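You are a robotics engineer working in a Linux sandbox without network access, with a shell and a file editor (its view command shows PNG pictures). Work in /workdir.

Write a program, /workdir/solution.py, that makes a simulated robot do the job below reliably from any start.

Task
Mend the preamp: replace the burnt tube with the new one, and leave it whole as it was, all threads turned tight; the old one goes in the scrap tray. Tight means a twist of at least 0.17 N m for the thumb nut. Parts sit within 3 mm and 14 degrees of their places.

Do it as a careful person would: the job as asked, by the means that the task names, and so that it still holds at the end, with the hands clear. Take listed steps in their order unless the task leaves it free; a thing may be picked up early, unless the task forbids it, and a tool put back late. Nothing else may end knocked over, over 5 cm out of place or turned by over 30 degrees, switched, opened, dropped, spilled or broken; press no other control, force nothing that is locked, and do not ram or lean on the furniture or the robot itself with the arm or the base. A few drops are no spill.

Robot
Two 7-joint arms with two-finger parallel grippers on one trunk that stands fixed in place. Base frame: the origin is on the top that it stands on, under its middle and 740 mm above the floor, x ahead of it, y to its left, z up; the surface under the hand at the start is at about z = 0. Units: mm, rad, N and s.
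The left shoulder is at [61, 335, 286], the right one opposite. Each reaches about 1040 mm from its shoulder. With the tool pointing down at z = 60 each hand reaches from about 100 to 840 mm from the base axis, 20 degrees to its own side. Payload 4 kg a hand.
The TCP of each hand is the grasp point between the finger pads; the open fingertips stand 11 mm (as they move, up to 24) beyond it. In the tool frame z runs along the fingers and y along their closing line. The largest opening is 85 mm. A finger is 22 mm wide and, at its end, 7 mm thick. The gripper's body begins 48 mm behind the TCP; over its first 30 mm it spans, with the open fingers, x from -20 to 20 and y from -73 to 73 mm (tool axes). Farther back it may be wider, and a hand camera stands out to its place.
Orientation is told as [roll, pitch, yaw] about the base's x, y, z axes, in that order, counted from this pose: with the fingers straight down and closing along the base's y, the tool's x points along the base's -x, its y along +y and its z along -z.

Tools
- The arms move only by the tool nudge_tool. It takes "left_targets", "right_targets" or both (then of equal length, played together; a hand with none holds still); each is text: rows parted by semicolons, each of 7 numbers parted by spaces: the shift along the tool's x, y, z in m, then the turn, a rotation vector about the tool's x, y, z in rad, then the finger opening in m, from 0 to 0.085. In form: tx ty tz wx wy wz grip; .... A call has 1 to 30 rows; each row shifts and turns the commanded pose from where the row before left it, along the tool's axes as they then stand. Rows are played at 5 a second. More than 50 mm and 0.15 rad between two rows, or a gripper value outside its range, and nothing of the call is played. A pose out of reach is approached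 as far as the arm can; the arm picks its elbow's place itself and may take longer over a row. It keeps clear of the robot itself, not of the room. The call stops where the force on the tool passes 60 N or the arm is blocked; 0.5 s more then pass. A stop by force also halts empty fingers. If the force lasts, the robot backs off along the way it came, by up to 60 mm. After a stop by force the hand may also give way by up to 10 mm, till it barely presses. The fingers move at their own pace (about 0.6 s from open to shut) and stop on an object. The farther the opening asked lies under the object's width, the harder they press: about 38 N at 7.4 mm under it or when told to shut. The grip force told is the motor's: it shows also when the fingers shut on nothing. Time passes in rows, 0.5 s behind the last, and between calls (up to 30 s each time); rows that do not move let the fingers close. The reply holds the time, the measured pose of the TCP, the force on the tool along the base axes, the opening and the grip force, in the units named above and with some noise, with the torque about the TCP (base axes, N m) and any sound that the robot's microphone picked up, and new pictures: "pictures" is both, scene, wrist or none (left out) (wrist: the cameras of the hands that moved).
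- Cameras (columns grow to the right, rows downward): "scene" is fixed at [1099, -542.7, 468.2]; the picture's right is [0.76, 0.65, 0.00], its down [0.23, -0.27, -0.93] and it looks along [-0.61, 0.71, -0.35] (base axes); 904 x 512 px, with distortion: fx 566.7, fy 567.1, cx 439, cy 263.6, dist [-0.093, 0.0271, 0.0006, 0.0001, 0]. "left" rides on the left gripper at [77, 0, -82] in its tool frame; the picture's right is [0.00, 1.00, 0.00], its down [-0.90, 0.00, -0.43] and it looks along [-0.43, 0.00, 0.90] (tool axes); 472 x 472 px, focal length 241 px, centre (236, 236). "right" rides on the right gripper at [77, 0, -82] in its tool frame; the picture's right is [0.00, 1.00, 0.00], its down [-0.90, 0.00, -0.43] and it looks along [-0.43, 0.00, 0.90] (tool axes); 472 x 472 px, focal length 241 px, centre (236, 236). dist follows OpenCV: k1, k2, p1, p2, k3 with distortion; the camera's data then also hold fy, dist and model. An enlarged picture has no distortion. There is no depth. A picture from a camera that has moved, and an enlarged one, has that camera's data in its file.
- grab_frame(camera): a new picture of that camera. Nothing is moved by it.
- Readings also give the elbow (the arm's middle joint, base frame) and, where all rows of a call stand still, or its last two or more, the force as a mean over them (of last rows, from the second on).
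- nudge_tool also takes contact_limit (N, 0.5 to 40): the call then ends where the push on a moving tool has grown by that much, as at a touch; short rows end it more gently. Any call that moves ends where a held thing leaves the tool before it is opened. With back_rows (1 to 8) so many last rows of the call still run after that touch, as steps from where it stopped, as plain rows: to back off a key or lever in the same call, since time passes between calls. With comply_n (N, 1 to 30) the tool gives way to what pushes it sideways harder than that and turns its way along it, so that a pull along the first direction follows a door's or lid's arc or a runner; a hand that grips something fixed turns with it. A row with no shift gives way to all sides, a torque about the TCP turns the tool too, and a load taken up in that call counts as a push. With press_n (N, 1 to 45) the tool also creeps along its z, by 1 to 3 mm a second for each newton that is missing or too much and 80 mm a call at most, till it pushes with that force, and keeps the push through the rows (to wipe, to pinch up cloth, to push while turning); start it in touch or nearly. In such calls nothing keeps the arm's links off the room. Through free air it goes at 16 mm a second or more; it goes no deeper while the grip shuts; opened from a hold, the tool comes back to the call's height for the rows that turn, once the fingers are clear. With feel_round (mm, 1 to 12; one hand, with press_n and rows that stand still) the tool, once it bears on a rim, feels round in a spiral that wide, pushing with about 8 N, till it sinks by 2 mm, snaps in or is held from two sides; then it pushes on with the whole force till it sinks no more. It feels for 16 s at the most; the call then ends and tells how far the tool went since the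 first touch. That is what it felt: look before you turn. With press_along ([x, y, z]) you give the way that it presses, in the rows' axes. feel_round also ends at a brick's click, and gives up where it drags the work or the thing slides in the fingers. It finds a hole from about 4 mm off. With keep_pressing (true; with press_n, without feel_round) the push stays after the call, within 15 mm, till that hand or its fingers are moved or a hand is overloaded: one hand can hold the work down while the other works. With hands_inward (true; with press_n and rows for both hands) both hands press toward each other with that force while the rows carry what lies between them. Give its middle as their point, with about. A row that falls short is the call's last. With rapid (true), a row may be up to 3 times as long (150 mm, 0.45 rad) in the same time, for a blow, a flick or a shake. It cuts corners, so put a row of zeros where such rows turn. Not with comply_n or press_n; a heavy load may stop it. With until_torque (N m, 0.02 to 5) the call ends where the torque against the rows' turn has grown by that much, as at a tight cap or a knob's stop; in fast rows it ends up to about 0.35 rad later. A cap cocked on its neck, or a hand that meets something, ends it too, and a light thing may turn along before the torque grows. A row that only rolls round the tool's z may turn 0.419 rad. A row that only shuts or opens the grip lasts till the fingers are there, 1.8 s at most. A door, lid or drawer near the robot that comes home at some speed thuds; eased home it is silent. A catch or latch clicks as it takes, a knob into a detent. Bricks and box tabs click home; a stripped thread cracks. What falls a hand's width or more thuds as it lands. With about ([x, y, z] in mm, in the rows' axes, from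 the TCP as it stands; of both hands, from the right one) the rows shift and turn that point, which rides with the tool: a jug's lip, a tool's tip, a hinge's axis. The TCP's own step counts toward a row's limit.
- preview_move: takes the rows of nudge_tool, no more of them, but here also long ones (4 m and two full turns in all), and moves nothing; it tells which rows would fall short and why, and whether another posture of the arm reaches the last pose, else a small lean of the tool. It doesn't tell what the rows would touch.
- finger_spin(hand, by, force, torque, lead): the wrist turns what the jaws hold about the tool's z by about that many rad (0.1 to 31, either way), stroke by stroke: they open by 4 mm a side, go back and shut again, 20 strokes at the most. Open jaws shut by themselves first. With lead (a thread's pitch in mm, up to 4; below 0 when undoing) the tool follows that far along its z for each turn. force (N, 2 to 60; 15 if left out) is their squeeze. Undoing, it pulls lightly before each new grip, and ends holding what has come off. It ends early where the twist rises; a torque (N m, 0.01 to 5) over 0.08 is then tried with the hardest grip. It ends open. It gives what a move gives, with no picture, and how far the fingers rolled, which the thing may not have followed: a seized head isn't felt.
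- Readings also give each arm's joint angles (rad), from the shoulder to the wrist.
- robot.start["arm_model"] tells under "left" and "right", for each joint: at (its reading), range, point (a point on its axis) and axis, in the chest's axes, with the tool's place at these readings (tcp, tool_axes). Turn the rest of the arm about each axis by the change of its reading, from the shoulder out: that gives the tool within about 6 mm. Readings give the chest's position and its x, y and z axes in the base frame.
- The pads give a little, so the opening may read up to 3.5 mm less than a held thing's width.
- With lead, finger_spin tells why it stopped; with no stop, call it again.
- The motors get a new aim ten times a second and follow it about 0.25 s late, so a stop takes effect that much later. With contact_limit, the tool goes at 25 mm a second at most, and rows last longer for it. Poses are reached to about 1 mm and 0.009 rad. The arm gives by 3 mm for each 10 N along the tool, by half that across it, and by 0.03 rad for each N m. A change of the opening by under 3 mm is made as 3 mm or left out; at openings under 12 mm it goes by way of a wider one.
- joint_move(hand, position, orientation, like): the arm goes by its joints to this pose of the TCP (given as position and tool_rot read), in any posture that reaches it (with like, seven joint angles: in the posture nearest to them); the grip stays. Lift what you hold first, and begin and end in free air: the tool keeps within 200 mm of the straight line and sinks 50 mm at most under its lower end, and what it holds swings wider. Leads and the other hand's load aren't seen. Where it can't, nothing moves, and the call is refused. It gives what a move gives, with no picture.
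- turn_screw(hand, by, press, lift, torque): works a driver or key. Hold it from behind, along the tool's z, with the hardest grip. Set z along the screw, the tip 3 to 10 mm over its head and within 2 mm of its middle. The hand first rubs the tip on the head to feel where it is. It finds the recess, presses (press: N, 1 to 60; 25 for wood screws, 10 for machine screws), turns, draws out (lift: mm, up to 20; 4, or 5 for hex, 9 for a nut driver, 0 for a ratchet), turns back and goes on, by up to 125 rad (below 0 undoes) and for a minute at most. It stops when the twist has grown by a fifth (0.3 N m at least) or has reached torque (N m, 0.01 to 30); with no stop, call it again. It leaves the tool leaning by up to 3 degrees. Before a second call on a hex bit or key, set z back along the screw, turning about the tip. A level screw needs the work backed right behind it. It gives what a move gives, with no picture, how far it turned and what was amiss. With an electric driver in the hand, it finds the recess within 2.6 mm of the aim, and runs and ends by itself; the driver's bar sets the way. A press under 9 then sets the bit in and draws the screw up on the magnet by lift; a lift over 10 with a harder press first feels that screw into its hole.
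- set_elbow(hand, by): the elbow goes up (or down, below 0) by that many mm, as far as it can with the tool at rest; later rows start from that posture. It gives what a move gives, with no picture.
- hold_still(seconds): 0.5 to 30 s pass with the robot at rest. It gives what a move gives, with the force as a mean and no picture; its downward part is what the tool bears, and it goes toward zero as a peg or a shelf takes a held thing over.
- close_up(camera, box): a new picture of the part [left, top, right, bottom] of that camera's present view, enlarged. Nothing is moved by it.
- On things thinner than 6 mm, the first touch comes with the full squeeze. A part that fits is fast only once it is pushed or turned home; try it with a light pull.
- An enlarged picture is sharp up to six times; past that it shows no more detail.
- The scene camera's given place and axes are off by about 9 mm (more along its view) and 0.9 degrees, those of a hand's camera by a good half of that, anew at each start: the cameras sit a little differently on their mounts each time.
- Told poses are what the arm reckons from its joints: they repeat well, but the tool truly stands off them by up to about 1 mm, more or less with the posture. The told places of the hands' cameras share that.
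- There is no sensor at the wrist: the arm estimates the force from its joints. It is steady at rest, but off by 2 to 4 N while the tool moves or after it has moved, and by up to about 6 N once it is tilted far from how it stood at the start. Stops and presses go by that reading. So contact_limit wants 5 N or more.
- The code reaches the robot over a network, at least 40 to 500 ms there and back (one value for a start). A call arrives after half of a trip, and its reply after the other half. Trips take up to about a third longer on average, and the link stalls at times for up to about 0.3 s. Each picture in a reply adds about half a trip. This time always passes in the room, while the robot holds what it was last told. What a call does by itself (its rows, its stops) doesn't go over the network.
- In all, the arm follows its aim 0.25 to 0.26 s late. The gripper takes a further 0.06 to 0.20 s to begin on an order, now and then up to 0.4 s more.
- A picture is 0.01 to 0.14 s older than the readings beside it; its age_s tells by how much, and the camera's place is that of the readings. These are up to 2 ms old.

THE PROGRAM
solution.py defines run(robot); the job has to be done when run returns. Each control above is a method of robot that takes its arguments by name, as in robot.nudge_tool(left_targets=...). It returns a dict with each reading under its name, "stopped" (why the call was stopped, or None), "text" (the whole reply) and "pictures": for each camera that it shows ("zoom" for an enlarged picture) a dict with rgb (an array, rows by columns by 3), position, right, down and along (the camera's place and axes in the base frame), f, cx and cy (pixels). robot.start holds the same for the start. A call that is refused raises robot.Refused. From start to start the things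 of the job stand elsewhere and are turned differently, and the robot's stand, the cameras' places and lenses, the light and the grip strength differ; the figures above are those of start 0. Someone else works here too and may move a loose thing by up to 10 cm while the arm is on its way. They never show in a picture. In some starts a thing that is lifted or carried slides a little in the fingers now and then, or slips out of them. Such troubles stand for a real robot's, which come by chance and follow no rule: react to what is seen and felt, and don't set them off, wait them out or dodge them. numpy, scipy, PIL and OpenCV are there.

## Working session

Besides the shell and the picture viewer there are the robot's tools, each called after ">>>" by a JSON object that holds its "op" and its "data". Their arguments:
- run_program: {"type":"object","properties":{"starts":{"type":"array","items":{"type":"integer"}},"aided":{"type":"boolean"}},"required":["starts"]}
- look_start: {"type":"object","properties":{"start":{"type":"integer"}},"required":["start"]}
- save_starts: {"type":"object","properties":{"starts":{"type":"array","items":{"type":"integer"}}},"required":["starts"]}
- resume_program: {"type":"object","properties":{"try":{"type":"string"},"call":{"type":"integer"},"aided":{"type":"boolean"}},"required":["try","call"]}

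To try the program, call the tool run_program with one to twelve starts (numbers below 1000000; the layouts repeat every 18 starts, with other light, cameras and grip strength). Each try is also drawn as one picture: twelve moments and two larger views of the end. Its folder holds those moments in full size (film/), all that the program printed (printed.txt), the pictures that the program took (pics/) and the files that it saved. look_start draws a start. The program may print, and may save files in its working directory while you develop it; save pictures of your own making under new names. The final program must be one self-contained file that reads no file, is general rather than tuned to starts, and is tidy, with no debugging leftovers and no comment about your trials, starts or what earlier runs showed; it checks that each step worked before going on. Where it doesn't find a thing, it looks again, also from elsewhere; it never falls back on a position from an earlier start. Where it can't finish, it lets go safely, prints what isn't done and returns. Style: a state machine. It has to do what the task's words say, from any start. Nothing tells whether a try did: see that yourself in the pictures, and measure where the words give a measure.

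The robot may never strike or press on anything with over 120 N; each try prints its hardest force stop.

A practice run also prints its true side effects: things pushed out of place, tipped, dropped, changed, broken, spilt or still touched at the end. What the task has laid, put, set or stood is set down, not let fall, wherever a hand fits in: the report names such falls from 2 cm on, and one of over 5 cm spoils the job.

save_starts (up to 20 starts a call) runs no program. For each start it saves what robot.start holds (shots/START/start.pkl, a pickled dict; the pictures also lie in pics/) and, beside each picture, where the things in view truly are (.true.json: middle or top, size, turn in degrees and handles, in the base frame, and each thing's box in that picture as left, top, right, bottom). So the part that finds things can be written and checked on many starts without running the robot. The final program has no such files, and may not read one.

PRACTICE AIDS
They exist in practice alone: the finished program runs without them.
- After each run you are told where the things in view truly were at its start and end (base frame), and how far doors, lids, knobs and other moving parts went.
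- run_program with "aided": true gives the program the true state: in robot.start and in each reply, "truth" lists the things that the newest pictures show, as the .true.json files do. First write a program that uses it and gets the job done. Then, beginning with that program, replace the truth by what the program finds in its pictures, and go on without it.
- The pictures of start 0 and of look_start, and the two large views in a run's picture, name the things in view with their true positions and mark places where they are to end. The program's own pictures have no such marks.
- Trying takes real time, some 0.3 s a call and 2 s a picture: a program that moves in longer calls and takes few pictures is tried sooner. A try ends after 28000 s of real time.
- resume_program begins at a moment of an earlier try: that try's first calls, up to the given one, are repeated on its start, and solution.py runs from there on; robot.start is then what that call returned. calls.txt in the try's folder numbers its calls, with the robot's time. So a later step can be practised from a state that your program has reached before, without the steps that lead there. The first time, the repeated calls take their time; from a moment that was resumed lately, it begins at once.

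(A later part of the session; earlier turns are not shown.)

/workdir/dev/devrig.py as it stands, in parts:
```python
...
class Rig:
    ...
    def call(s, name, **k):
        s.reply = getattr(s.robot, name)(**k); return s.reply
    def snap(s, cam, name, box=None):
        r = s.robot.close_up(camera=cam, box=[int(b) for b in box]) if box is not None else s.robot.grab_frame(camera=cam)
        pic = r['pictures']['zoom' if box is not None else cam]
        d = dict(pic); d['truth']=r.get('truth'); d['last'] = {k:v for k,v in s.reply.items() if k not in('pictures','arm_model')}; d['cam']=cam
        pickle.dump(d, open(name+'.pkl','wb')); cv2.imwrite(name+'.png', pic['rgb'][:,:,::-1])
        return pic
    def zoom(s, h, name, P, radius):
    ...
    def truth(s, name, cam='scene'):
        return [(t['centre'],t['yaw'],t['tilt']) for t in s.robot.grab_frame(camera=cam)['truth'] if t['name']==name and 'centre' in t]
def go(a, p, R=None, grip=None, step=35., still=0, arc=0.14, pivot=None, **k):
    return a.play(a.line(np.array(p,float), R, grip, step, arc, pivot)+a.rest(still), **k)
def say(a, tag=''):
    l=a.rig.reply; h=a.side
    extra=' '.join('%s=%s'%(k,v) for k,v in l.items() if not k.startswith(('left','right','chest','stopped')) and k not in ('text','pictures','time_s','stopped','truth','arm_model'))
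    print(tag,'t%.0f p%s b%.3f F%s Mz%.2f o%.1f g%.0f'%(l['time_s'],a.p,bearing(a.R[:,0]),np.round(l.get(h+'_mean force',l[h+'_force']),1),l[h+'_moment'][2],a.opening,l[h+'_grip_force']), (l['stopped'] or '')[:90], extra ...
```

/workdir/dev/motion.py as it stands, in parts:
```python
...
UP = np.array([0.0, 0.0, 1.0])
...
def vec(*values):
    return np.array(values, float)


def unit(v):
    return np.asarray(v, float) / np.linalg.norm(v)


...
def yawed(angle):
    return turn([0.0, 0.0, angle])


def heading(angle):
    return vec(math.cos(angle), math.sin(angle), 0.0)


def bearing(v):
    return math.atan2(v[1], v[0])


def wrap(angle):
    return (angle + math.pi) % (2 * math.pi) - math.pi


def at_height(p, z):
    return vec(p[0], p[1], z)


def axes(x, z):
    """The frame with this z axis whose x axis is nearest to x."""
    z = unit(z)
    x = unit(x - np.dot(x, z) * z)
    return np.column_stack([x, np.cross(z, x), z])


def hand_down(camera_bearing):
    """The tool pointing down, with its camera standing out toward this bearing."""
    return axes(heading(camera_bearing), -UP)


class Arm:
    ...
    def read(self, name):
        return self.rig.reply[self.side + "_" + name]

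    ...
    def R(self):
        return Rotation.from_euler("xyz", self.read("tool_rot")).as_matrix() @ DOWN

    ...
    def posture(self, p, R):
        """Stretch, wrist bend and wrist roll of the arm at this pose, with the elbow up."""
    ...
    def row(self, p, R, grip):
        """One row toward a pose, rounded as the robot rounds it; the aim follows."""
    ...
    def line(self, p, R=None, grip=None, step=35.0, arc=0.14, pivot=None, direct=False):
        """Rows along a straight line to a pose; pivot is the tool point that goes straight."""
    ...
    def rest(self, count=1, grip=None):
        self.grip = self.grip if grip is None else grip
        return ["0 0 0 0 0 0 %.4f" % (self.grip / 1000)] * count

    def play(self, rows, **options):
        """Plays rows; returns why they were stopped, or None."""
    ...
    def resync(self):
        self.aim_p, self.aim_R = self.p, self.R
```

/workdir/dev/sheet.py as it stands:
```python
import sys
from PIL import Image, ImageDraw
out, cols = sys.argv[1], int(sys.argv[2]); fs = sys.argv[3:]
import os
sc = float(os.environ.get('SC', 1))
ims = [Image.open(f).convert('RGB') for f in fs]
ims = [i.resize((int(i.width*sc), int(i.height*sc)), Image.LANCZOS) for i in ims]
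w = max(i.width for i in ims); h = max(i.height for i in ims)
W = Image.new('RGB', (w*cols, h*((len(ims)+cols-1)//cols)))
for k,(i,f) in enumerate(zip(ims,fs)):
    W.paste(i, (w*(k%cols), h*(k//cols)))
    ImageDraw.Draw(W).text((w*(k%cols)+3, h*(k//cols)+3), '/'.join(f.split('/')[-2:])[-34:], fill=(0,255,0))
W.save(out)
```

View /tmp/s1.png

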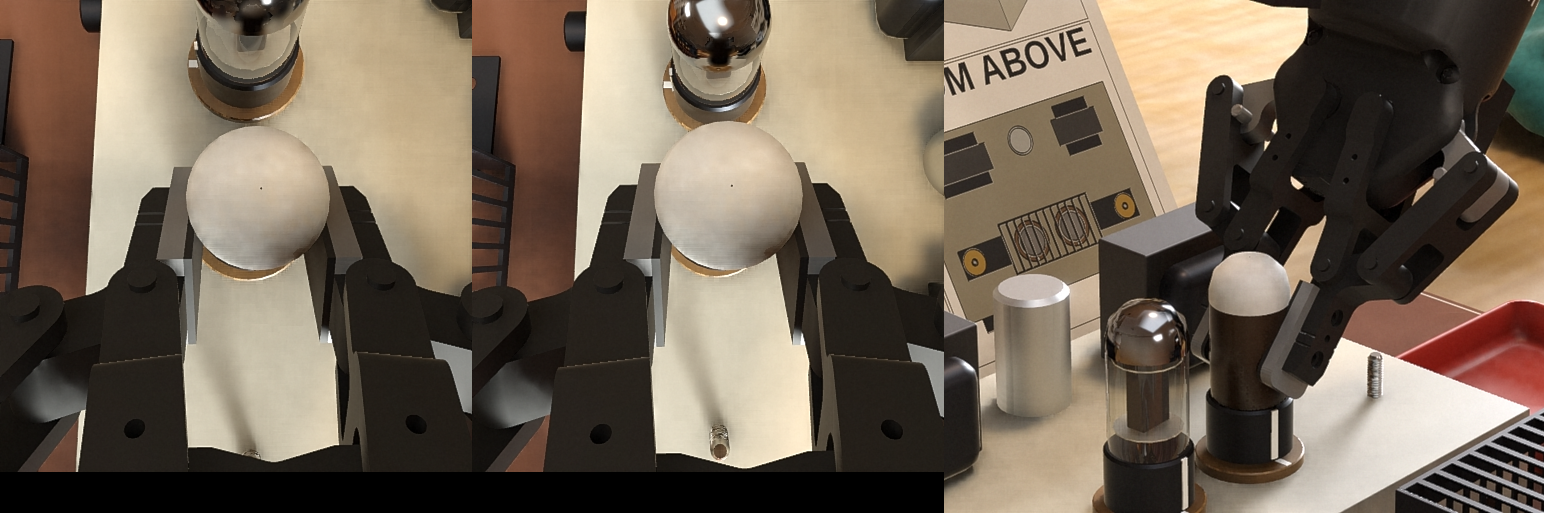

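```bash
cd /workdir/dev; cat > e9.py <<'EOF'
def fine(a,p,R=None):
    p=np.array(p,float); go(a,p,R,still=1)
    for i in range(5):
        e=p-a.p; e[2]=0
        if np.linalg.norm(e)<0.35: break
        go(a,a.aim_p+0.7*e,still=1)
def run(robot):
    g=Rig(robot); L,R=g.left,g.right
    a=R; b=-math.pi/2; A=0.6; xy=(555,-84)
    go(L,[450,330,300])
    go(a,[641,-150,100],hand_down(b),40); fine(a,[641,-150,35.5]); a.play(a.rest(1,15)+a.rest(1))
    go(a,[641,-150,115]); 
    for dx,dy in [(0,0),(1,0),(-1,0),(2,0),(-2,0),(0,2),(0,-2),(3,0),(0,0)]:
        fine(a,[555+dx,-84+dy,112]); p0=a.p; t=g.truth('thumb nut')[0]
        go(a,at_height(a.aim_p,92),step=2,contact_limit=6); say(a,(dx,dy,p0[:2])); print('   ',t,g.truth('thumb nut')[0])
        if (dx,dy)!=(0,0) or t is None: go(a,at_height(a.aim_p,112),step=5)
        elif 'done' not in dir(): done=1; go(a,at_height(a.aim_p,112),step=5)
    z=a.p[2]-1.5
    xy=a.p[:2]
    go(a,[*xy,z])
    for k in range(40):
        if k: a.play(a.rest(1,32)+a.line(vec(*xy,z),hand_down(b+A),arc=0.41,direct=True)+a.rest(1)+a.rest(1,15))
        if k: z-=0.19
        r=a.play(a.line(vec(*xy,z),hand_down(b-A),arc=0.2 if k>25 else 0.41,direct=True)+a.rest(2),until_torque=0.25)
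        if k%5==0 or k>27 or r: say(a,k); print('    ',g.truth('thumb nut')[0])
        if r: print(r); break
EOF
cat motion.py devrig.py e9.py > ../solution.py
```

```text
(no output)
```

>>> {"op": "resume_program", "data": {"try": "006_start0", "call": 74, "aided": true}}

```text
start 0: the program ran to its end; ended at 479 s after 133 calls; force stops 0; side effects: preamp nut0 is still touched; picture: runs/010_start0/film.png
truly, at the start (base frame, mm): tube cage middle [555.0, 10.0, 106.0], turned 90.0 degrees; tube middle [555.0, -15.0, 96.0], turned 90.0 degrees; tube middle [584.0, -240.0, 24.0], turned -90.0 degrees; thumb nut middle [555.0, -84.0, 73.0], turned 90.0 degrees; thumb nut middle [555.0, 104.0, 73.0], turned 90.0 degrees; burnt tube middle [555.0, 35.0, 96.0], turned 90.0 degrees; scrap tray top [560.0, 225.0, 13.0], turned 90.0 degrees; tube preamp middle [527.0, 10.0, 61.0], turned 90.0 degrees; preamp leaflet middle [250.0, 20.0, 133.0], turned 90.0 degrees; brown work board middle [560.0, 20.0, 13.0], turned 90.0 degrees
truly, at the end (base frame, mm): tube cage middle [555.0, 10.0, 106.0], turned 90.0 degrees; tube middle [555.0, -15.0, 96.0], turned 90.0 degrees; tube middle [584.0, -240.0, 24.0], turned -89.0 degrees; thumb nut middle [555.0, -84.0, 75.0], turned 26.0 degrees; thumb nut middle [669.0, 190.0, 17.0], turned 169.0 degrees; burnt tube middle [555.0, 35.0, 96.0], turned 90.0 degrees; scrap tray top [560.0, 225.0, 13.0], turned 90.0 degrees; tube preamp middle [527.0, 10.0, 61.0], turned 90.0 degrees; brown work board middle [560.0, 20.0, 13.0], turned 90.0 degrees; preamp leaflet middle [250.0, 20.0, 133.0], turned 90.0 degrees; scrap tray middle [560.0, 225.0, 20.0], turned 90.0 degrees; teal band shirt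 middle [351.0, 581.0, 35.0], its own corners (two of the hem, then the upper outer ends) [[291.0, 557.0, 1.0], [342.0, 604.0, 1.0], [457.0, 570.0, 1.0], [376.0, 542.0, 1.0]], the middle of its top edge [367.0, 560.0, 77.0], 17% lying open
93.0], 170.0, 0) ([555.0, -84.0, 79.0], 169.0, 0)
(2, 0, array([556.7, -83.6])) t332 p[557.  -83.5 106.8] b-1.571 F[-3.9  0.6  3.4] Mz-0.06 o24.4 g34 stopped in row 5 (right hand): the force on the tool changed by as much as was asked; the  
    ([557.0, -84.0, 92.0], 169.0, 0) ([557.0, -84.0, 87.0], 169.0, 0)
(-2, 0, array([553.1, -84.2])) t336 p[553.9 -84.1  98.8] b-1.571 F[-2.   0.8  2.7] Mz-0.06 o24.4 g34 stopped in row 8 (right hand): the force on the tool changed by as much as was asked; the  
    ([553.0, -84.0, 93.0], 169.0, 0) ([554.0, -84.0, 79.0], 169.0, 0)
(0, 2, array([554.7, -82.1])) t345 p[554.3 -82.8 105.9] b-1.571 F[-1.7 -0.9  2.4] Mz-0.03 o24.4 g34 stopped in row 6 (right hand): the force on the tool changed by as much as was asked; the  
    ([555.0, -83.0, 92.0], 169.0, 0) ([555.0, -83.0, 87.0], 169.0, 0)
(0, -2, array([554.8, -86.3])) t354 p[555.6 -86.2 106.9] b-1.569 F[-2.2 -1.5  3. ] Mz-0.01 o24.4 g34 stopped in row 6 (right hand): the force on the tool changed by as much as was asked; the  
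    ([555.0, -87.0, 93.0], 169.0, 0) ([556.0, -86.0, 87.0], 169.0, 0)
(3, 0, array([558.1, -83.7])) t359 p[558.  -84.1 106.7] b-1.571 F[-4.7 -0.2  0.5] Mz-0.08 o24.4 g34 stopped in row 6 (right hand): the force on the tool changed by as much as was asked; the  
    ([558.0, -84.0, 92.0], 169.0, 0) ([558.0, -84.0, 87.0], 169.0, 0)
(0, 0, array([555.1, -83.8])) t363 p[554.2 -83.8  98.7] b-1.571 F[-2.6 -1.2  1.9] Mz-0.10 o24.4 g34 stopped in row 8 (right hand): the force on the tool changed by as much as was asked; the  
    ([555.0, -84.0, 92.0], 169.0, 0) ([554.0, -84.0, 79.0], 169.0, 0)
0 t366 p[554.7 -83.9  98.6] b-2.173 F[-5.2 -0.8  2.3] Mz0.01 o24.4 g34  
     ([554.0, -84.0, 79.0], 134.0, 0)
5 t390 p[554.2 -84.5  96.4] b-2.171 F[-5.4 -1.5  5.2] Mz-0.05 o24.8 g34  
     ([554.0, -84.0, 78.0], 152.0, 0)
10 t414 p[554.  -84.8  95.1] b-2.172 F[-4.6 -2.5  1. ] Mz-0.08 o24.8 g32  
     ([555.0, -84.0, 77.0], 168.0, 0)
15 t439 p[554.4 -84.4  94.4] b-2.180 F[-5.4 -2.   2.8] Mz-0.18 o24.8 g35  
     ([555.0, -84.0, 77.0], -178.0, 0)
20 t464 p[554.9 -84.   93.1] b-2.172 F[-2.2  0.   0.4] Mz-0.04 o24.8 g34  
     ([555.0, -84.0, 76.0], -161.0, 0)
23 t478 p[554.6 -84.7  92.5] b-1.594 F[-4.6  0.4  2.5] Mz0.09 o24.8 g33 stopped in row 3 (right hand): the torque grew by the amount asked; the commanded pose is  
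     ([555.0, -84.0, 75.0], 26.0, 0)
stopped in row 3 (right hand): the torque grew by the amount asked; the commanded pose is now the measured one
```

```bash
cd /workdir/runs/010_start0; head -8 printed.txt | cut -c1-110
```

```text
(0, 0, array([555.1, -83.9])) t305 p[554.8 -83.9  98.7] b-1.569 F[-3.5 -0.2  2.6] Mz0.13 o24.4 g34 stopped in 
    ([556.0, -84.0, 93.0], 170.0, 1) ([555.0, -84.0, 79.0], 170.0, 0)
(1, 0, array([556.3, -84.1])) t313 p[555.4 -83.8 105.1] b-1.571 F[-3.2 -0.7  1.6] Mz0.12 o24.4 g34 stopped in 
    ([556.0, -85.0, 93.0], 170.0, 0) ([556.0, -84.0, 86.0], 170.0, 0)
(-1, 0, array([553.7, -84.1])) t323 p[554.3 -84.   99. ] b-1.571 F[-2.6 -1.   1.2] Mz0.01 o24.4 g34 stopped in
    ([554.0, -85.0, 93.0], 170.0, 0) ([555.0, -84.0, 79.0], 169.0, 0)
(2, 0, array([556.7, -83.6])) t332 p[557.  -83.5 106.8] b-1.571 F[-3.9  0.6  3.4] Mz-0.06 o24.4 g34 stopped in
    ([557.0, -84.0, 92.0], 169.0, 0) ([557.0, -84.0, 87.0], 169.0, 0)
```

```bash
cd /workdir/dev
cat > e10.py <<'EOF'
def run(robot):
    g=Rig(robot); L,R=g.left,g.right
    a=R; b=-math.pi/2; A=0.6; xy=(554.8,-84); z=93.5
    def yaw(): return g.truth('thumb nut')[0][1]
    last=yaw(); stuck=0
    for k in range(14):
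        a.play(a.rest(1,32)+a.line(vec(*xy,z),hand_down(b+A),arc=0.41,direct=True)+a.rest(1)+a.rest(1,15)+a.rest(2))
        z-=0.15
        out='%d m0 %.2f g%.0f:'%(k,a.read('moment')[2],a.read('grip_force'))
        n=1 if k<3 else 6
        for i in range(1,n+1):
            r=a.play(a.line(vec(*xy,z),hand_down(b+A-2*A*i/n),arc=0.1 if n>1 else 0.41,direct=True)+a.rest(2))
            y=yaw(); out+=' | %.2f %.0f %s'%(a.read('moment')[2],y,g.reply.get('heard',''))
            if abs(wrap(math.radians(y-last)))<0.1: stuck+=1
            last=y
            if r: out+=r
        print(out,g.truth('thumb nut')[0][0], a.opening)
        if stuck>8: break
EOF
cat motion.py devrig.py e10.py > ../solution.py; tail -1 ../runs/010_start0/calls.txt
```

```text
207 478.4 s grab_frame
```

>>> {"op": "resume_program", "data": {"try": "010_start0", "call": 207, "aided": true}}

```text
start 0: the program ran to its end; ended at 605 s after 125 calls; force stops 0; side effects: preamp nut0 is still touched; picture: runs/011_start0/film.png
truly, at the start (base frame, mm): tube cage middle [555.0, 10.0, 106.0], turned 90.0 degrees; tube middle [555.0, -15.0, 96.0], turned 90.0 degrees; tube middle [584.0, -240.0, 24.0], turned -90.0 degrees; thumb nut middle [555.0, -84.0, 73.0], turned 90.0 degrees; thumb nut middle [555.0, 104.0, 73.0], turned 90.0 degrees; burnt tube middle [555.0, 35.0, 96.0], turned 90.0 degrees; scrap tray top [560.0, 225.0, 13.0], turned 90.0 degrees; tube preamp middle [527.0, 10.0, 61.0], turned 90.0 degrees; preamp leaflet middle [250.0, 20.0, 133.0], turned 90.0 degrees; brown work board middle [560.0, 20.0, 13.0], turned 90.0 degrees
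truly, at the end (base frame, mm): tube cage middle [555.0, 10.0, 106.0], turned 90.0 degrees; tube middle [555.0, -15.0, 96.0], turned 90.0 degrees; tube middle [584.0, -239.0, 24.0], turned -89.0 degrees; thumb nut middle [555.0, -84.0, 73.0], turned 141.0 degrees; thumb nut middle [669.0, 190.0, 17.0], turned 169.0 degrees; burnt tube middle [555.0, 35.0, 96.0], turned 90.0 degrees; scrap tray top [560.0, 225.0, 13.0], turned 90.0 degrees; tube preamp middle [527.0, 10.0, 61.0], turned 90.0 degrees; brown work board middle [560.0, 20.0, 13.0], turned 90.0 degrees; preamp leaflet middle [250.0, 20.0, 133.0], turned 90.0 degrees; scrap tray middle [560.0, 225.0, 20.0], turned 90.0 degrees; teal band shirt middle [351.0, 581.0, 35.0], its own corners (two of the hem, then the upper outer ends) [[291.0, 557.0, 1.0], [342.0, 604.0, 1.0], [457.0, 570.0, 1.0], [376.0, 542.0, 1.0]], the middle of its top edge [367.0, 560.0, 77.0], 17% lying open
0 m0 -0.23 g34: | -0.13 -44  [555.0, -84.0, 75.0] 24.8
1 m0 0.07 g34: | 0.04 -112  [555.0, -84.0, 75.0] 24.4
2 m0 -0.17 g34: | 0.22 178  [555.0, -84.0, 75.0] 24.4
3 m0 -0.07 g34: | -0.18 167  | -0.01 156  | -0.15 144  | -0.01 133  | -0.08 121  | -0.08 110  [555.0, -84.0, 74.0] 24.8
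4 m0 0.02 g33: | -0.03 99  | -0.06 87  | -0.16 76  | -0.08 64  | -0.01 53  | -0.13 41  [555.0, -84.0, 74.0] 24.8
5 m0 0.03 g35: | -0.09 30  | -0.14 19  | -0.13 7  | -0.14 -4  | 0.00 -15  | 0.10 -27  [555.0, -84.0, 74.0] 24.8
6 m0 -0.11 g33: | -0.10 -38  | -0.10 -49  | -0.02 -61  | -0.21 -72  | -0.11 -84  | -0.19 -95  [555.0, -84.0, 74.0] 24.8
7 m0 -0.04 g34: | -0.15 -106  | -0.18 -118  | -0.01 -129  | -0.10 -140  | 0.09 -152  | 0.04 -163  [555.0, -84.0, 74.0] 24.8
8 m0 -0.04 g33: | 0.09 -175  | -0.15 174  | 0.06 163  | 0.11 153  | 0.20 147  | 0.05 144  [555.0, -84.0, 73.0] 24.8
9 m0 0.15 g33: | 0.05 144  | 0.13 143  | -0.11 143  | 0.11 143  | 0.06 143  | 0.28 142  [555.0, -84.0, 73.0] 24.8
10 m0 -0.15 g33: | 0.19 142  | 0.14 142  | -0.32 142  | 0.09 142  | -0.01 141  | 0.05 141  [555.0, -84.0, 73.0] 24.8
```

```bash
cd /workdir/dev; cat > e11.py <<'EOF'
def run(robot):
    g=Rig(robot); L,R=g.left,g.right
    a=R; b=-math.pi/2; A=0.6; xy=(554.8,-84); z=92.5
    def yaw(): return g.truth('thumb nut')[0][1]
    def regrip(grip=15,z=92.5): a.play(a.rest(1,32)+a.line(vec(*xy,z),hand_down(b+A),arc=0.41,direct=True)+a.rest(1)+a.rest(1,grip)+a.rest(2))
    for grip,z,arc,T in [(15,92.5,.1,.3),(15,92.5,.1,.4),(15,92.5,.1,.5),(15,92.5,.1,.6),(15,92.5,.1,.8),(0,92.5,.1,.5),(0,92.5,.1,.7),(0,90,.1,.5),(0,90,.1,.7),(0,92.5,.04,.3),(0,92.5,.04,.4),(0,92.5,.04,.5)]:
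        regrip(grip,z); m0=a.read('moment')[2]
        r=a.play(a.line(vec(*xy,z),hand_down(b-A),arc=arc,direct=True),until_torque=T)
        print(grip,z,arc,T,'turned %.2f'%(b+A-bearing(a.R[:,0])),'m',m0,a.read('moment')[2],'g',a.read('grip_force'),a.opening,yaw(),(r or '')[:60],g.reply.get('heard',''))
    for T in (0.2,0.3,0.5):
        a.play(a.rest(1,32)+a.line(vec(*xy,92.5),hand_down(b+0.2),arc=0.41,direct=True)+a.rest(1))
        g.call('finger_spin',hand='right',by=0.4,force=40,torque=T,lead=1.0); a.resync(); say(a,T); print(g.reply['text'].split('chest axes')[1][50:], yaw())
EOF
cat motion.py devrig.py e11.py > ../solution.py; tail -1 ../runs/011_start0/calls.txt
```

```text
332 604.5 s grab_frame
```

>>> {"op": "resume_program", "data": {"try": "011_start0", "call": 332, "aided": true}}

```text
start 0: the program ran to its end; ended at 735 s after 46 calls; force stops 0; side effects: none; picture: runs/012_start0/film.png
truly, at the start (base frame, mm): tube cage middle [555.0, 10.0, 106.0], turned 90.0 degrees; tube middle [555.0, -15.0, 96.0], turned 90.0 degrees; tube middle [584.0, -240.0, 24.0], turned -90.0 degrees; thumb nut middle [555.0, -84.0, 73.0], turned 90.0 degrees; thumb nut middle [555.0, 104.0, 73.0], turned 90.0 degrees; burnt tube middle [555.0, 35.0, 96.0], turned 90.0 degrees; scrap tray top [560.0, 225.0, 13.0], turned 90.0 degrees; tube preamp middle [527.0, 10.0, 61.0], turned 90.0 degrees; preamp leaflet middle [250.0, 20.0, 133.0], turned 90.0 degrees; brown work board middle [560.0, 20.0, 13.0], turned 90.0 degrees
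truly, at the end (base frame, mm): tube cage middle [556.0, 8.0, 106.0], turned 89.0 degrees; tube middle [556.0, -17.0, 96.0], turned 90.0 degrees; tube middle [584.0, -239.0, 24.0], turned -89.0 degrees; thumb nut middle [555.0, -86.0, 73.0], turned 88.0 degrees; thumb nut middle [669.0, 190.0, 17.0], turned 169.0 degrees; burnt tube middle [556.0, 33.0, 96.0], turned 90.0 degrees; scrap tray top [560.0, 226.0, 13.0], turned 90.0 degrees; tube preamp middle [528.0, 8.0, 61.0], turned 90.0 degrees; brown work board middle [560.0, 21.0, 13.0], turned 90.0 degrees; preamp leaflet middle [250.0, 20.0, 133.0], turned 90.0 degrees; scrap tray middle [560.0, 226.0, 20.0], turned 90.0 degrees; teal band shirt middle [351.0, 581.0, 35.0], its own corners (two of the hem, then the upper outer ends) [[291.0, 557.0, 1.0], [342.0, 604.0, 1.0], [457.0, 570.0, 1.0], [376.0, 542.0, 1.0]], the middle of its top edge [367.0, 560.0, 77.0], 17% lying open
15 92.5 0.1 0.3 turned 0.07 m -0.13 -0.24 g 33.1 24.8 141.0 stopped in row 3 (right hand): the torque grew by the amount 
15 92.5 0.1 0.4 turned 1.19 m -0.01 0.21 g 35.0 24.8 140.0  
15 92.5 0.1 0.5 turned 1.19 m 0.08 0.11 g 33.5 24.8 139.0  
15 92.5 0.1 0.6 turned 1.19 m 0.16 0.23 g 33.7 24.8 139.0  
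15 92.5 0.1 0.8 turned 1.19 m -0.08 0.22 g 34.1 24.8 138.0  
0 92.5 0.1 0.5 turned 1.19 m 0.12 0.22 g 38.5 24.8 137.0  
0 92.5 0.1 0.7 turned 1.19 m 0.09 -0.01 g 38.5 24.4 136.0  
0 90 0.1 0.5 turned 1.18 m 0.07 0.34 g 38.0 24.4 90.0  
0 90 0.1 0.7 turned 1.18 m 0.1 0.18 g 38.0 24.8 87.0  
0 92.5 0.04 0.3 turned 0.12 m 0.02 -0.28 g 37.8 24.8 88.0 stopped in row 4 (right hand): the torque grew by the amount 
0 92.5 0.04 0.4 turned 1.19 m -0.26 0.27 g 37.9 24.8 88.0  
0 92.5 0.04 0.5 turned 0.51 m -0.19 -0.02 g 37.6 24.8 88.0 stopped in row 15 (right hand): the torque grew by the amoun 
0.2 t711 p[554.9 -84.2  92.3] b-1.461 F[-4.6  1.8  1.8] Mz-0.06 o36.8 g0 the twist at the wrist rose to the torque asked for fingers rolled=0.017 strokes=2
0]]
fingers rolled: 0.017
strokes: 2
stopped: the twist at the wrist rose to the torque asked for 88.0
0.3 t726 p[555.2 -84.1  92.7] b-1.800 F[-3.9  0.1  1.3] Mz-0.29 o37.7 g0  fingers rolled=0.401 strokes=2
0]]
fingers rolled: 0.401
strokes: 2 87.0
0.5 t735 p[555.1 -84.   92.1] b-1.774 F[-2.9  0.5  1. ] Mz0.02 o36.4 g0  fingers rolled=0.401 strokes=1
0]]
fingers rolled: 0.401
strokes: 1 88.0
```

```bash
cd /workdir/dev; cat > e12.py <<'EOF'
def run(robot):
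    g=Rig(robot); L,R=g.left,g.right
    a=R; b=-math.pi/2; A=0.45; xy=(555,-84)
    go(L,[400,330,400],hand_down(-2.5)); go(a,[*xy,230],hand_down(b),34); go(a,[*xy,110]); go(a,[*xy,93],step=10)
    def st(): 
        t=g.robot.grab_frame(camera='right')['truth']
        return [x['yaw'] for x in t if x['name']=='thumb nut'][0],[x['centre'][:2]+[x['yaw']] for x in t if x['name']=='tube preamp']
    def stroke(s,z,grip):
        a.play(a.rest(1,32)+a.line(vec(*xy,z),hand_down(b+s*A),arc=0.41,direct=True)+a.rest(1)+a.rest(1,grip)+a.rest(1))
        m0=a.read('moment')[2]; h=g.reply.get('heard',''); z0=a.p[2]
        a.play(a.line(vec(*xy,z),hand_down(b-s*A),arc=0.15,direct=True))
        return '%.0f(%.2f %.2f %.1f%s)'%(st()[0],m0,a.read('moment')[2],z0,h+g.reply.get('heard',''))
    print('first',[stroke(1,93,15) for i in range(2)])
    for z,grip in [(93,15),(95,15),(91.5,15),(90,15),(93,0),(90,0),(93,22)]:
        print(z,grip,'undo',*[stroke(-1,z,grip) for i in range(2)],'do',*[stroke(1,z,grip) for i in range(4)],st()[1],a.read('grip_force'))
        g.zoom('scene','s_%d'%z,[*xy,80],25)
EOF
cat motion.py devrig.py e12.py > ../solution.py
```

```text
(no output)
```

>>> {"op": "run_program", "data": {"starts": [0], "aided": true}}

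```text
start 0: the program ran to its end; ended at 225 s after 151 calls; force stops 0; side effects: preamp nut0 is still touched; picture: runs/013_start0/film.png
truly, at the start (base frame, mm): tube cage middle [555.0, 10.0, 106.0], turned 90.0 degrees; tube middle [555.0, -15.0, 96.0], turned 90.0 degrees; tube middle [584.0, -240.0, 24.0], turned -90.0 degrees; thumb nut middle [555.0, -84.0, 73.0], turned 90.0 degrees; thumb nut middle [555.0, 104.0, 73.0], turned 90.0 degrees; burnt tube middle [555.0, 35.0, 96.0], turned 90.0 degrees; scrap tray top [560.0, 225.0, 13.0], turned 90.0 degrees; tube preamp middle [527.0, 10.0, 61.0], turned 90.0 degrees; preamp leaflet middle [250.0, 20.0, 133.0], turned 90.0 degrees; brown work board middle [560.0, 20.0, 13.0], turned 90.0 degrees
truly, at the end (base frame, mm): tube cage middle [556.0, 7.0, 106.0], turned 90.0 degrees; tube middle [556.0, -18.0, 96.0], turned 90.0 degrees; tube middle [583.0, -240.0, 24.0], turned -90.0 degrees; thumb nut middle [556.0, -87.0, 73.0], turned 19.0 degrees; thumb nut middle [557.0, 101.0, 73.0], turned 90.0 degrees; burnt tube middle [557.0, 32.0, 96.0], turned 90.0 degrees; scrap tray top [560.0, 225.0, 13.0], turned 90.0 degrees; tube preamp middle [528.0, 7.0, 61.0], turned 90.0 degrees; brown work board middle [560.0, 20.0, 13.0], turned 90.0 degrees; preamp leaflet middle [250.0, 20.0, 133.0], turned 90.0 degrees; scrap tray middle [560.0, 225.0, 20.0], turned 90.0 degrees; teal band shirt middle [351.0, 581.0, 35.0], its own corners (two of the hem, then the upper outer ends) [[291.0, 557.0, 1.0], [342.0, 604.0, 1.0], [457.0, 570.0, 1.0], [376.0, 542.0, 1.0]], the middle of its top edge [367.0, 560.0, 77.0], 17% lying open
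first ['65(0.06 0.10 92.6)', '65(0.10 0.28 93.8)']
93 15 undo 82(-0.05 -0.18 93.4) 133(-0.34 -0.05 92.6) do 82(-0.06 -0.13 92.7) 65(-0.16 0.12 92.8) 65(-0.33 -0.03 92.4) 64(0.08 0.13 93.5) [[527.0, 10.0, 90.0]] 34.5
95 15 undo 81(-0.20 -0.15 95.7) 133(-0.10 -0.19 95.5) do 82(-0.08 0.09 95.3) 67(-0.06 0.13 95.2) 65(0.01 -0.06 94.8) 65(-0.12 0.13 94.9) [[528.0, 9.0, 90.0]] 33.7
91.5 15 undo 82(-0.07 -0.10 91.7) 134(-0.14 -0.17 92.1) do 82(-0.06 0.06 91.3) 65(0.04 0.09 91.8) 65(-0.14 0.14 91.6) 64(0.06 0.17 92.1) [[528.0, 9.0, 90.0]] 33.7
90 15 undo 81(-0.19 0.06 90.8) 132(-0.02 -0.16 91.1) do 81(-0.11 0.14 91.0) 49(-0.15 -0.11 90.5) 32(-0.18 0.18 90.3) 19(-0.19 0.36 89.9) [[528.0, 9.0, 90.0]] 37.4
93 0 undo 19(-0.28 -0.26 93.6) 19(0.02 -0.28 92.5) do 19(-0.05 0.09 92.6) 19(0.09 0.15 93.0) 19(-0.01 0.15 93.0) 19(-0.17 0.19 92.3) [[528.0, 8.0, 90.0]] 37.8
90 0 undo 46(-0.08 -0.14 89.8) 84(0.07 -0.03 90.4) do 44(-0.04 0.37 90.0) 33(0.02 0.26 89.8) 18(-0.09 0.40 89.9) 18(-0.07 0.19 89.8) [[528.0, 7.0, 90.0]] 38.0
93 22 undo 19(0.02 -0.18 93.5) 19(0.03 -0.14 93.1) do 19(-0.06 0.04 93.1) 19(0.07 0.05 92.7) 19(0.00 -0.18 93.3) 19(-0.15 0.16 93.0) [[528.0, 7.0, 90.0]] 17.9
```

```bash
cd /workdir/dev
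cd /workdir/runs/013_start0; SC=0.8 python3 ../../dev/sheet.py /tmp/s1.png 2 s_91.png s_90.png
```

```text
(no output)
```

View /tmp/s1.png

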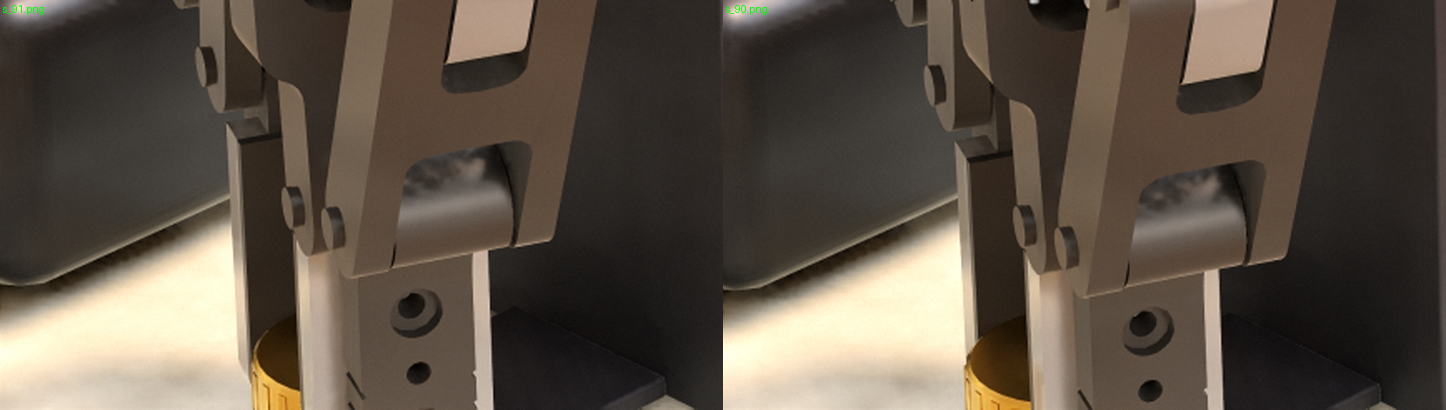

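```bash
cd /workdir/dev; cat > e13.py <<'EOF'
def run(robot):
    g=Rig(robot); L,R=g.left,g.right
    a=R; b=-math.pi/2; A=0.2; xy=(555.8,-86.7)
    def st(): 
        t=g.robot.grab_frame(camera='right')['truth']
        return [x['yaw'] for x in t if x['name']=='thumb nut'][0],[x['centre'][:2] for x in t if x['name']=='tube preamp']
    a.play(a.rest(1,32)+a.line(vec(*xy,95),hand_down(b))+a.rest(2)); a.resync()
    a.play(a.line(vec(*xy,95),hand_down(b),grip=27)+a.rest(2))
    go(a,[*xy,84],step=0.7,contact_limit=6); say(a,'tip touch')
    g.zoom('scene','s_touch',[*xy,65],35)
    for z in (97,94,92,91,90,89.3,92):
        a.play(a.line(vec(*xy,z),hand_down(b),grip=32)+a.rest(2)); f0=a.read('force')[2]
        a.play(a.rest(1,0)+a.rest(1)); f1=a.read('force')[2]
        m={1:[],-1:[]}; y=[]; zz=[]
        for i in range(12):
            s=1 if i%2 else -1
            a.play(a.line(vec(*xy,z),hand_down(b-s*A),arc=0.14,direct=True)); m[s].append(a.read('moment')[2]); zz.append(a.p[2])
            if i>9: y.append(st()[0])
        print(z,'z %.1f'%np.mean(zz),'F',f0,f1,'T %.2f'%((np.mean(m[1])-np.mean(m[-1]))/2),np.array(m[1]),np.array(m[-1]),y,st()[1],a.opening,a.read('grip_force'))
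        a.play(a.rest(1,32))
EOF
cat motion.py devrig.py e13.py > ../solution.py; tail -1 ../runs/013_start0/calls.txt
```

```text
151 224.7 s close_up
```

>>> {"op": "resume_program", "data": {"try": "013_start0", "call": 151, "aided": true}}

```text
start 0: the program ran to its end; ended at 360 s after 130 calls; force stops 0; side effects: none; picture: runs/014_start0/film.png
truly, at the start (base frame, mm): tube cage middle [555.0, 10.0, 106.0], turned 90.0 degrees; tube middle [555.0, -15.0, 96.0], turned 90.0 degrees; tube middle [584.0, -240.0, 24.0], turned -90.0 degrees; thumb nut middle [555.0, -84.0, 73.0], turned 90.0 degrees; thumb nut middle [555.0, 104.0, 73.0], turned 90.0 degrees; burnt tube middle [555.0, 35.0, 96.0], turned 90.0 degrees; scrap tray top [560.0, 225.0, 13.0], turned 90.0 degrees; tube preamp middle [527.0, 10.0, 61.0], turned 90.0 degrees; preamp leaflet middle [250.0, 20.0, 133.0], turned 90.0 degrees; brown work board middle [560.0, 20.0, 13.0], turned 90.0 degrees
truly, at the end (base frame, mm): tube cage middle [557.0, 5.0, 106.0], turned 89.0 degrees; tube middle [557.0, -20.0, 96.0], turned 89.0 degrees; tube middle [583.0, -240.0, 24.0], turned -90.0 degrees; thumb nut middle [556.0, -89.0, 73.0], turned 25.0 degrees; thumb nut middle [558.0, 99.0, 73.0], turned 89.0 degrees; burnt tube middle [557.0, 30.0, 96.0], turned 89.0 degrees; scrap tray top [560.0, 225.0, 13.0], turned 90.0 degrees; tube preamp middle [529.0, 5.0, 61.0], turned 89.0 degrees; brown work board middle [560.0, 20.0, 13.0], turned 90.0 degrees; preamp leaflet middle [250.0, 20.0, 133.0], turned 90.0 degrees; scrap tray middle [560.0, 225.0, 20.0], turned 90.0 degrees; teal band shirt middle [351.0, 581.0, 35.0], its own corners (two of the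 hem, then the upper outer ends) [[291.0, 557.0, 1.0], [342.0, 604.0, 1.0], [457.0, 570.0, 1.0], [376.0, 542.0, 1.0]], the middle of its top edge [367.0, 560.0, 77.0], 17% lying open
tip touch t232 p[556.  -86.   89.1] b-1.571 F[-2.3 -0.8  2.7] Mz0.11 o27.2 g0 stopped in row 15 (right hand): the force on the tool changed by as much as was asked; the 
97 z 96.6 F 1.7 1.1 T 0.22 [0.04 0.05 0.19 0.13 0.26 0.05] [-0.37 -0.36 -0.14 -0.37 -0.4  -0.3 ] [19.0, 19.0] [[529.0, 7.0]] 24.8 37.2
94 z 93.5 F 2.0 1.3 T 0.25 [0.08 0.23 0.14 0.19 0.08 0.2 ] [-0.3  -0.3  -0.36 -0.43 -0.39 -0.32] [20.0, 20.0] [[529.0, 7.0]] 24.8 37.5
92 z 91.5 F 2.4 1.9 T 0.27 [0.21 0.18 0.08 0.05 0.11 0.22] [-0.38 -0.36 -0.55 -0.28 -0.51 -0.3 ] [20.0, 20.0] [[529.0, 7.0]] 24.8 37.6
91 z 91.1 F 3.2 3.9 T 0.26 [0.19 0.24 0.2  0.25 0.22 0.15] [-0.41 -0.05 -0.23 -0.49 -0.37 -0.35] [21.0, 21.0] [[529.0, 6.0]] 24.4 37.8
90 z 89.8 F 3.7 5.2 T 0.21 [0.22 0.24 0.1  0.43 0.11 0.14] [-0.27 -0.23 -0.15 -0.14 -0.26 -0.28] [31.0, 22.0] [[529.0, 6.0]] 24.4 38.3
89.3 z 89.5 F 3.7 6.1 T 0.21 [0.22 0.1  0.29 0.19 0.24 0.2 ] [-0.21 -0.12 -0.22 -0.22 -0.26 -0.22] [35.0, 25.0] [[529.0, 5.0]] 24.4 37.9
92 z 91.2 F 1.1 1.1 T 0.24 [0.32 0.26 0.28 0.19 0.15 0.22] [-0.25 -0.27 -0.23 -0.3  -0.2  -0.27] [25.0, 25.0] [[529.0, 5.0]] 24.8 37.7
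```

```bash
cd /workdir/dev
cat > e14.py <<'EOF'
def run(robot):
    g=Rig(robot); L,R=g.left,g.right
    a=R; b=-math.pi/2; xy=(556,-89)
    a.play(a.rest(1,32)+a.line(vec(*xy,95),hand_down(b))+a.rest(2)); a.resync()
    for z,name in ((93.5,'tight'),(115,'free')):
      for da in (0.012,0.025,0.05):
        for rep in range(3):
            a.play(a.line(vec(*xy,z),hand_down(b+0.3),grip=32)+a.line(vec(*xy,z),hand_down(b+0.2-0.1*rep))+a.rest(1)+a.rest(1,0 if name=='tight' else 25)+a.rest(2))
            m=[a.read('moment')[2]]
            for i in range(4):
                a.play([a.row(a.aim_p,a.aim_R@yawed(da),a.grip)]); m.append(a.read('moment')[2])
            print(name,da,np.array(m)-m[0],m[0])
            a.play(a.rest(1,32))
EOF
cat motion.py devrig.py e14.py > ../solution.py; tail -1 ../runs/014_start0/calls.txt
```

```text
281 360.0 s nudge_tool
```

>>> {"op": "resume_program", "data": {"try": "014_start0", "call": 281}}

```text
start 0: the program ran to its end; ended at 485 s after 109 calls; force stops 0; side effects: none; picture: runs/015_start0/film.png
truly, at the start (base frame, mm): tube cage middle [555.0, 10.0, 106.0], turned 90.0 degrees; tube middle [555.0, -15.0, 96.0], turned 90.0 degrees; tube middle [584.0, -240.0, 24.0], turned -90.0 degrees; thumb nut middle [555.0, -84.0, 73.0], turned 90.0 degrees; thumb nut middle [555.0, 104.0, 73.0], turned 90.0 degrees; burnt tube middle [555.0, 35.0, 96.0], turned 90.0 degrees; scrap tray top [560.0, 225.0, 13.0], turned 90.0 degrees; tube preamp middle [527.0, 10.0, 61.0], turned 90.0 degrees; preamp leaflet middle [250.0, 20.0, 133.0], turned 90.0 degrees; brown work board middle [560.0, 20.0, 13.0], turned 90.0 degrees
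truly, at the end (base frame, mm): tube cage middle [557.0, 4.0, 106.0], turned 89.0 degrees; tube middle [557.0, -21.0, 96.0], turned 89.0 degrees; tube middle [583.0, -240.0, 24.0], turned -90.0 degrees; thumb nut middle [556.0, -90.0, 73.0], turned 25.0 degrees; thumb nut middle [559.0, 98.0, 73.0], turned 89.0 degrees; burnt tube middle [558.0, 29.0, 96.0], turned 89.0 degrees; scrap tray top [560.0, 225.0, 13.0], turned 90.0 degrees; tube preamp middle [529.0, 5.0, 61.0], turned 89.0 degrees; brown work board middle [559.0, 20.0, 13.0], turned 90.0 degrees; preamp leaflet middle [250.0, 20.0, 133.0], turned 90.0 degrees; scrap tray middle [560.0, 225.0, 20.0], turned 90.0 degrees; teal band shirt middle [351.0, 581.0, 35.0], its own corners (two of the hem, then the upper outer ends) [[291.0, 557.0, 1.0], [342.0, 604.0, 1.0], [457.0, 570.0, 1.0], [376.0, 542.0, 1.0]], the middle of its top edge [367.0, 560.0, 77.0], 17% lying open
tight 0.012 [ 0.   -0.06  0.17  0.13  0.27] 0.04
tight 0.012 [0.   0.22 0.16 0.16 0.26] -0.06
tight 0.012 [0.   0.28 0.35 0.36 0.19] -0.3
tight 0.025 [0.   0.3  0.24 0.31 0.23] -0.09
tight 0.025 [0.   0.46 0.39 0.37 0.43] -0.2
tight 0.025 [0.   0.15 0.16 0.13 0.19] -0.04
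tight 0.05 [0.   0.5  0.52 0.32 0.18] -0.24
tight 0.05 [0.   0.21 0.08 0.28 0.4 ] -0.18
tight 0.05 [0.   0.22 0.28 0.4  0.51] -0.19
free 0.012 [ 0.   -0.02 -0.08 -0.04 -0.04] -0.02
free 0.012 [0.   0.05 0.1  0.07 0.05] -0.03
free 0.012 [ 0.    0.06  0.08  0.01 -0.1 ] -0.05
free 0.025 [ 0.   -0.09  0.03  0.03 -0.04] -0.12
free 0.025 [0.   0.   0.09 0.14 0.14] -0.18
free 0.025 [0.   0.09 0.11 0.1  0.06] -0.06
free 0.05 [ 0.   -0.01 -0.05 -0.04  0.05] -0.04
free 0.05 [ 0.   -0.05  0.03  0.04  0.12] -0.15
free 0.05 [0.   0.06 0.08 0.14 0.2 ] -0.2
```

```bash
cd /workdir/dev
cat > e15.py <<'EOF'
def run(robot):
    g=Rig(robot); L,R=g.left,g.right
    a=R; beta=math.radians(55); D=16.
    go(L,[400,330,400],hand_down(-2.5))
    def grasp(ax,n): return axes(-math.sin(beta)*ax+math.cos(beta)*n,-math.cos(beta)*ax-math.sin(beta)*n)
    ax=unit([1,0,-0.03]); C=vec(584,-240,24); G=C+ax*(44-28.5)
    Rg=grasp(ax,unit(UP-ax*ax[2])); z=Rg[:,2]
    go(a,[560,-240,220]); go(a,G-D*z+100*UP,Rg,38); say(a); print(a.read('joint angles'),a.posture(a.p,a.R))
    go(a,G-D*z+40*UP); g.zoom('right','pre',C,55)
    go(a,G-D*z,step=5,contact_limit=6); say(a); a.play(a.rest(1,18)+a.rest(2)); say(a,'grip')
    g.zoom('scene','s_grip',C,70)
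    go(a,a.aim_p+70*UP); g.zoom('right','held',C+70*UP,50)
    n=unit([-1,-1,0]); Rp=grasp(UP,n); B=vec(560,-190,25); piv=vec(0,0,D)
    go(a,B+(44+22)*UP-Rp@piv,Rp,pivot=piv,still=2); say(a,'upright'); print(a.read('joint angles'),a.posture(a.p,a.R),g.truth('tube'))
    g.snap('right','up_full'); g.zoom('right','up',B+30*UP,45); g.zoom('scene','s_up',B+50*UP,90)
    for dx,dy in [(0,0),(2,0),(0,-4),(-6,0),(0,0)]:
        go(a,B+[dx,dy,44+20]-Rp@piv,still=1); t=g.truth('tube')[1]
        go(a,B+[dx,dy,44-4]-Rp@piv,step=2,contact_limit=6); say(a,(dx,dy)); print('   ',t,g.truth('tube')[1])
        if (dx,dy)!=(0,0) or 'done' not in dir(): go(a,a.aim_p+20*UP); done=1
    a.play(a.rest(2,45)); go(a,a.aim_p-60*Rp[:,2]); print(g.truth('tube')); g.zoom('right','stood',B+30*UP,50)
    go(a,a.aim_p+60*UP)
    for k,b in enumerate([0,2.1,-2.1]):
        go(a,B+150*UP,hand_down(b)); g.zoom('right','top%d'%k,B+25*UP,40)
EOF
cat motion.py devrig.py e15.py > ../solution.py
```

```text
(no output)
```

>>> {"op": "run_program", "data": {"starts": [0], "aided": true}}

```text
start 0: the program ran to its end; ended at 60 s after 51 calls; force stops 0; side effects: none; picture: runs/016_start0/film.png
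truly, at the start (base frame, mm): tube cage middle [555.0, 10.0, 106.0], turned 90.0 degrees; tube middle [555.0, -15.0, 96.0], turned 90.0 degrees; tube middle [584.0, -240.0, 24.0], turned -90.0 degrees; thumb nut middle [555.0, -84.0, 73.0], turned 90.0 degrees; thumb nut middle [555.0, 104.0, 73.0], turned 90.0 degrees; burnt tube middle [555.0, 35.0, 96.0], turned 90.0 degrees; scrap tray top [560.0, 225.0, 13.0], turned 90.0 degrees; tube preamp middle [527.0, 10.0, 61.0], turned 90.0 degrees; preamp leaflet middle [250.0, 20.0, 133.0], turned 90.0 degrees; brown work board middle [560.0, 20.0, 13.0], turned 90.0 degrees
truly, at the end (base frame, mm): tube cage middle [555.0, 10.0, 106.0], turned 90.0 degrees; tube middle [555.0, -15.0, 96.0], turned 90.0 degrees; tube middle [352.0, -225.0, 15.0], turned 172.0 degrees; thumb nut middle [555.0, -84.0, 73.0], turned 90.0 degrees; thumb nut middle [555.0, 104.0, 73.0], turned 90.0 degrees; burnt tube middle [555.0, 35.0, 96.0], turned 90.0 degrees; scrap tray top [560.0, 225.0, 13.0], turned 90.0 degrees; tube preamp middle [527.0, 10.0, 61.0], turned 90.0 degrees; brown work board middle [560.0, 20.0, 13.0], turned 90.0 degrees; preamp leaflet middle [250.0, 20.0, 133.0], turned 90.0 degrees; scrap tray middle [560.0, 225.0, 20.0], turned 90.0 degrees; teal band shirt middle [351.0, 581.0, 35.0], its own corners (two of the hem, then the upper outer ends) [[291.0, 557.0, 1.0], [342.0, 604.0, 1.0], [457.0, 570.0, 1.0], [376.0, 542.0, 1.0]], the middle of its top edge [367.0, 560.0, 77.0], 17% lying open
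 t6 p[ 601.9 -239.7  149.1] b3.142 F[-4.   0.3  1.7] Mz-0.05 o38.4 g0  
[0.066, 1.23, -0.346, 0.414, 0.206, 2.051, 2.913] (np.float64(719.0205438080534), 2.0420818640373413, 2.9901145062511594)
 t10 p[ 612.  -239.8   49.5] b3.142 F[-3.7  0.8  1.2] Mz0.07 o38.4 g0  
grip t12 p[ 612.  -240.    49.5] b3.142 F[-3.6  1.   1.4] Mz0.04 o26.7 g37  
upright t22 p[ 547.6 -200.1  107.2] b-2.252 F[-2.6 -1.6  1.3] Mz-0.15 o26.7 g37  
[-0.339, 0.819, -0.223, 2.356, -2.299, 0.922, 0.22] (np.float64(294.38144212550014), 1.0503310447189451, 0.0981265311716161) [([555.0, -15.0, 96.0], 90.0, 0), ([567.0, -183.0, 78.0], -105.0, 3)]
(0, 0) t26 p[ 548.8 -198.8   94.7] b-2.243 F[-4.1 -0.4  2.8] Mz-0.43 o26.7 g37 stopped in row 9 (right hand): the force on the tool changed by as much as was asked; the  
    ([567.0, -183.0, 77.0], -105.0, 3) ([568.0, -182.0, 66.0], -105.0, 4)
(2, 0) t30 p[ 553.7 -199.8   94.9] b-2.243 F[-1.9 -0.5  4.4] Mz-0.47 o26.5 g37 stopped in row 5 (right hand): the force on the tool changed by as much as was asked; the  
    ([572.0, -182.0, 68.0], -105.0, 4) ([573.0, -183.0, 66.0], -105.0, 4)
(0, -4) t33 p[ 550.  -202.5   94.7] b-2.241 F[-3.2 -3.2  3. ] Mz-0.06 o26.5 g37 stopped in row 5 (right hand): the force on the tool changed by as much as was asked; the  
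    ([569.0, -186.0, 69.0], -105.0, 4) ([569.0, -186.0, 66.0], -105.0, 5)
(-6, 0) t38 p[ 544.7 -200.2   83.1] b-2.238 F[-4.9 -3.4  1.6] Mz-0.27 o26.5 g37 stopped in row 11 (right hand): the force on the tool changed by as much as was asked; the 
    ([564.0, -183.0, 69.0], -105.0, 5) ([564.0, -184.0, 54.0], -105.0, 5)
(0, 0) t41 p[ 551.  -199.1   95.1] b-2.240 F[-3.7 -3.2  3. ] Mz-0.02 o26.5 g37 stopped in row 4 (right hand): the force on the tool changed by as much as was asked; the  
    ([570.0, -183.0, 68.0], -105.0, 5) ([570.0, -183.0, 66.0], -105.0, 5)
[([555.0, -15.0, 96.0], 90.0, 0), ([365.0, -225.0, 16.0], -179.0, 93)]
```

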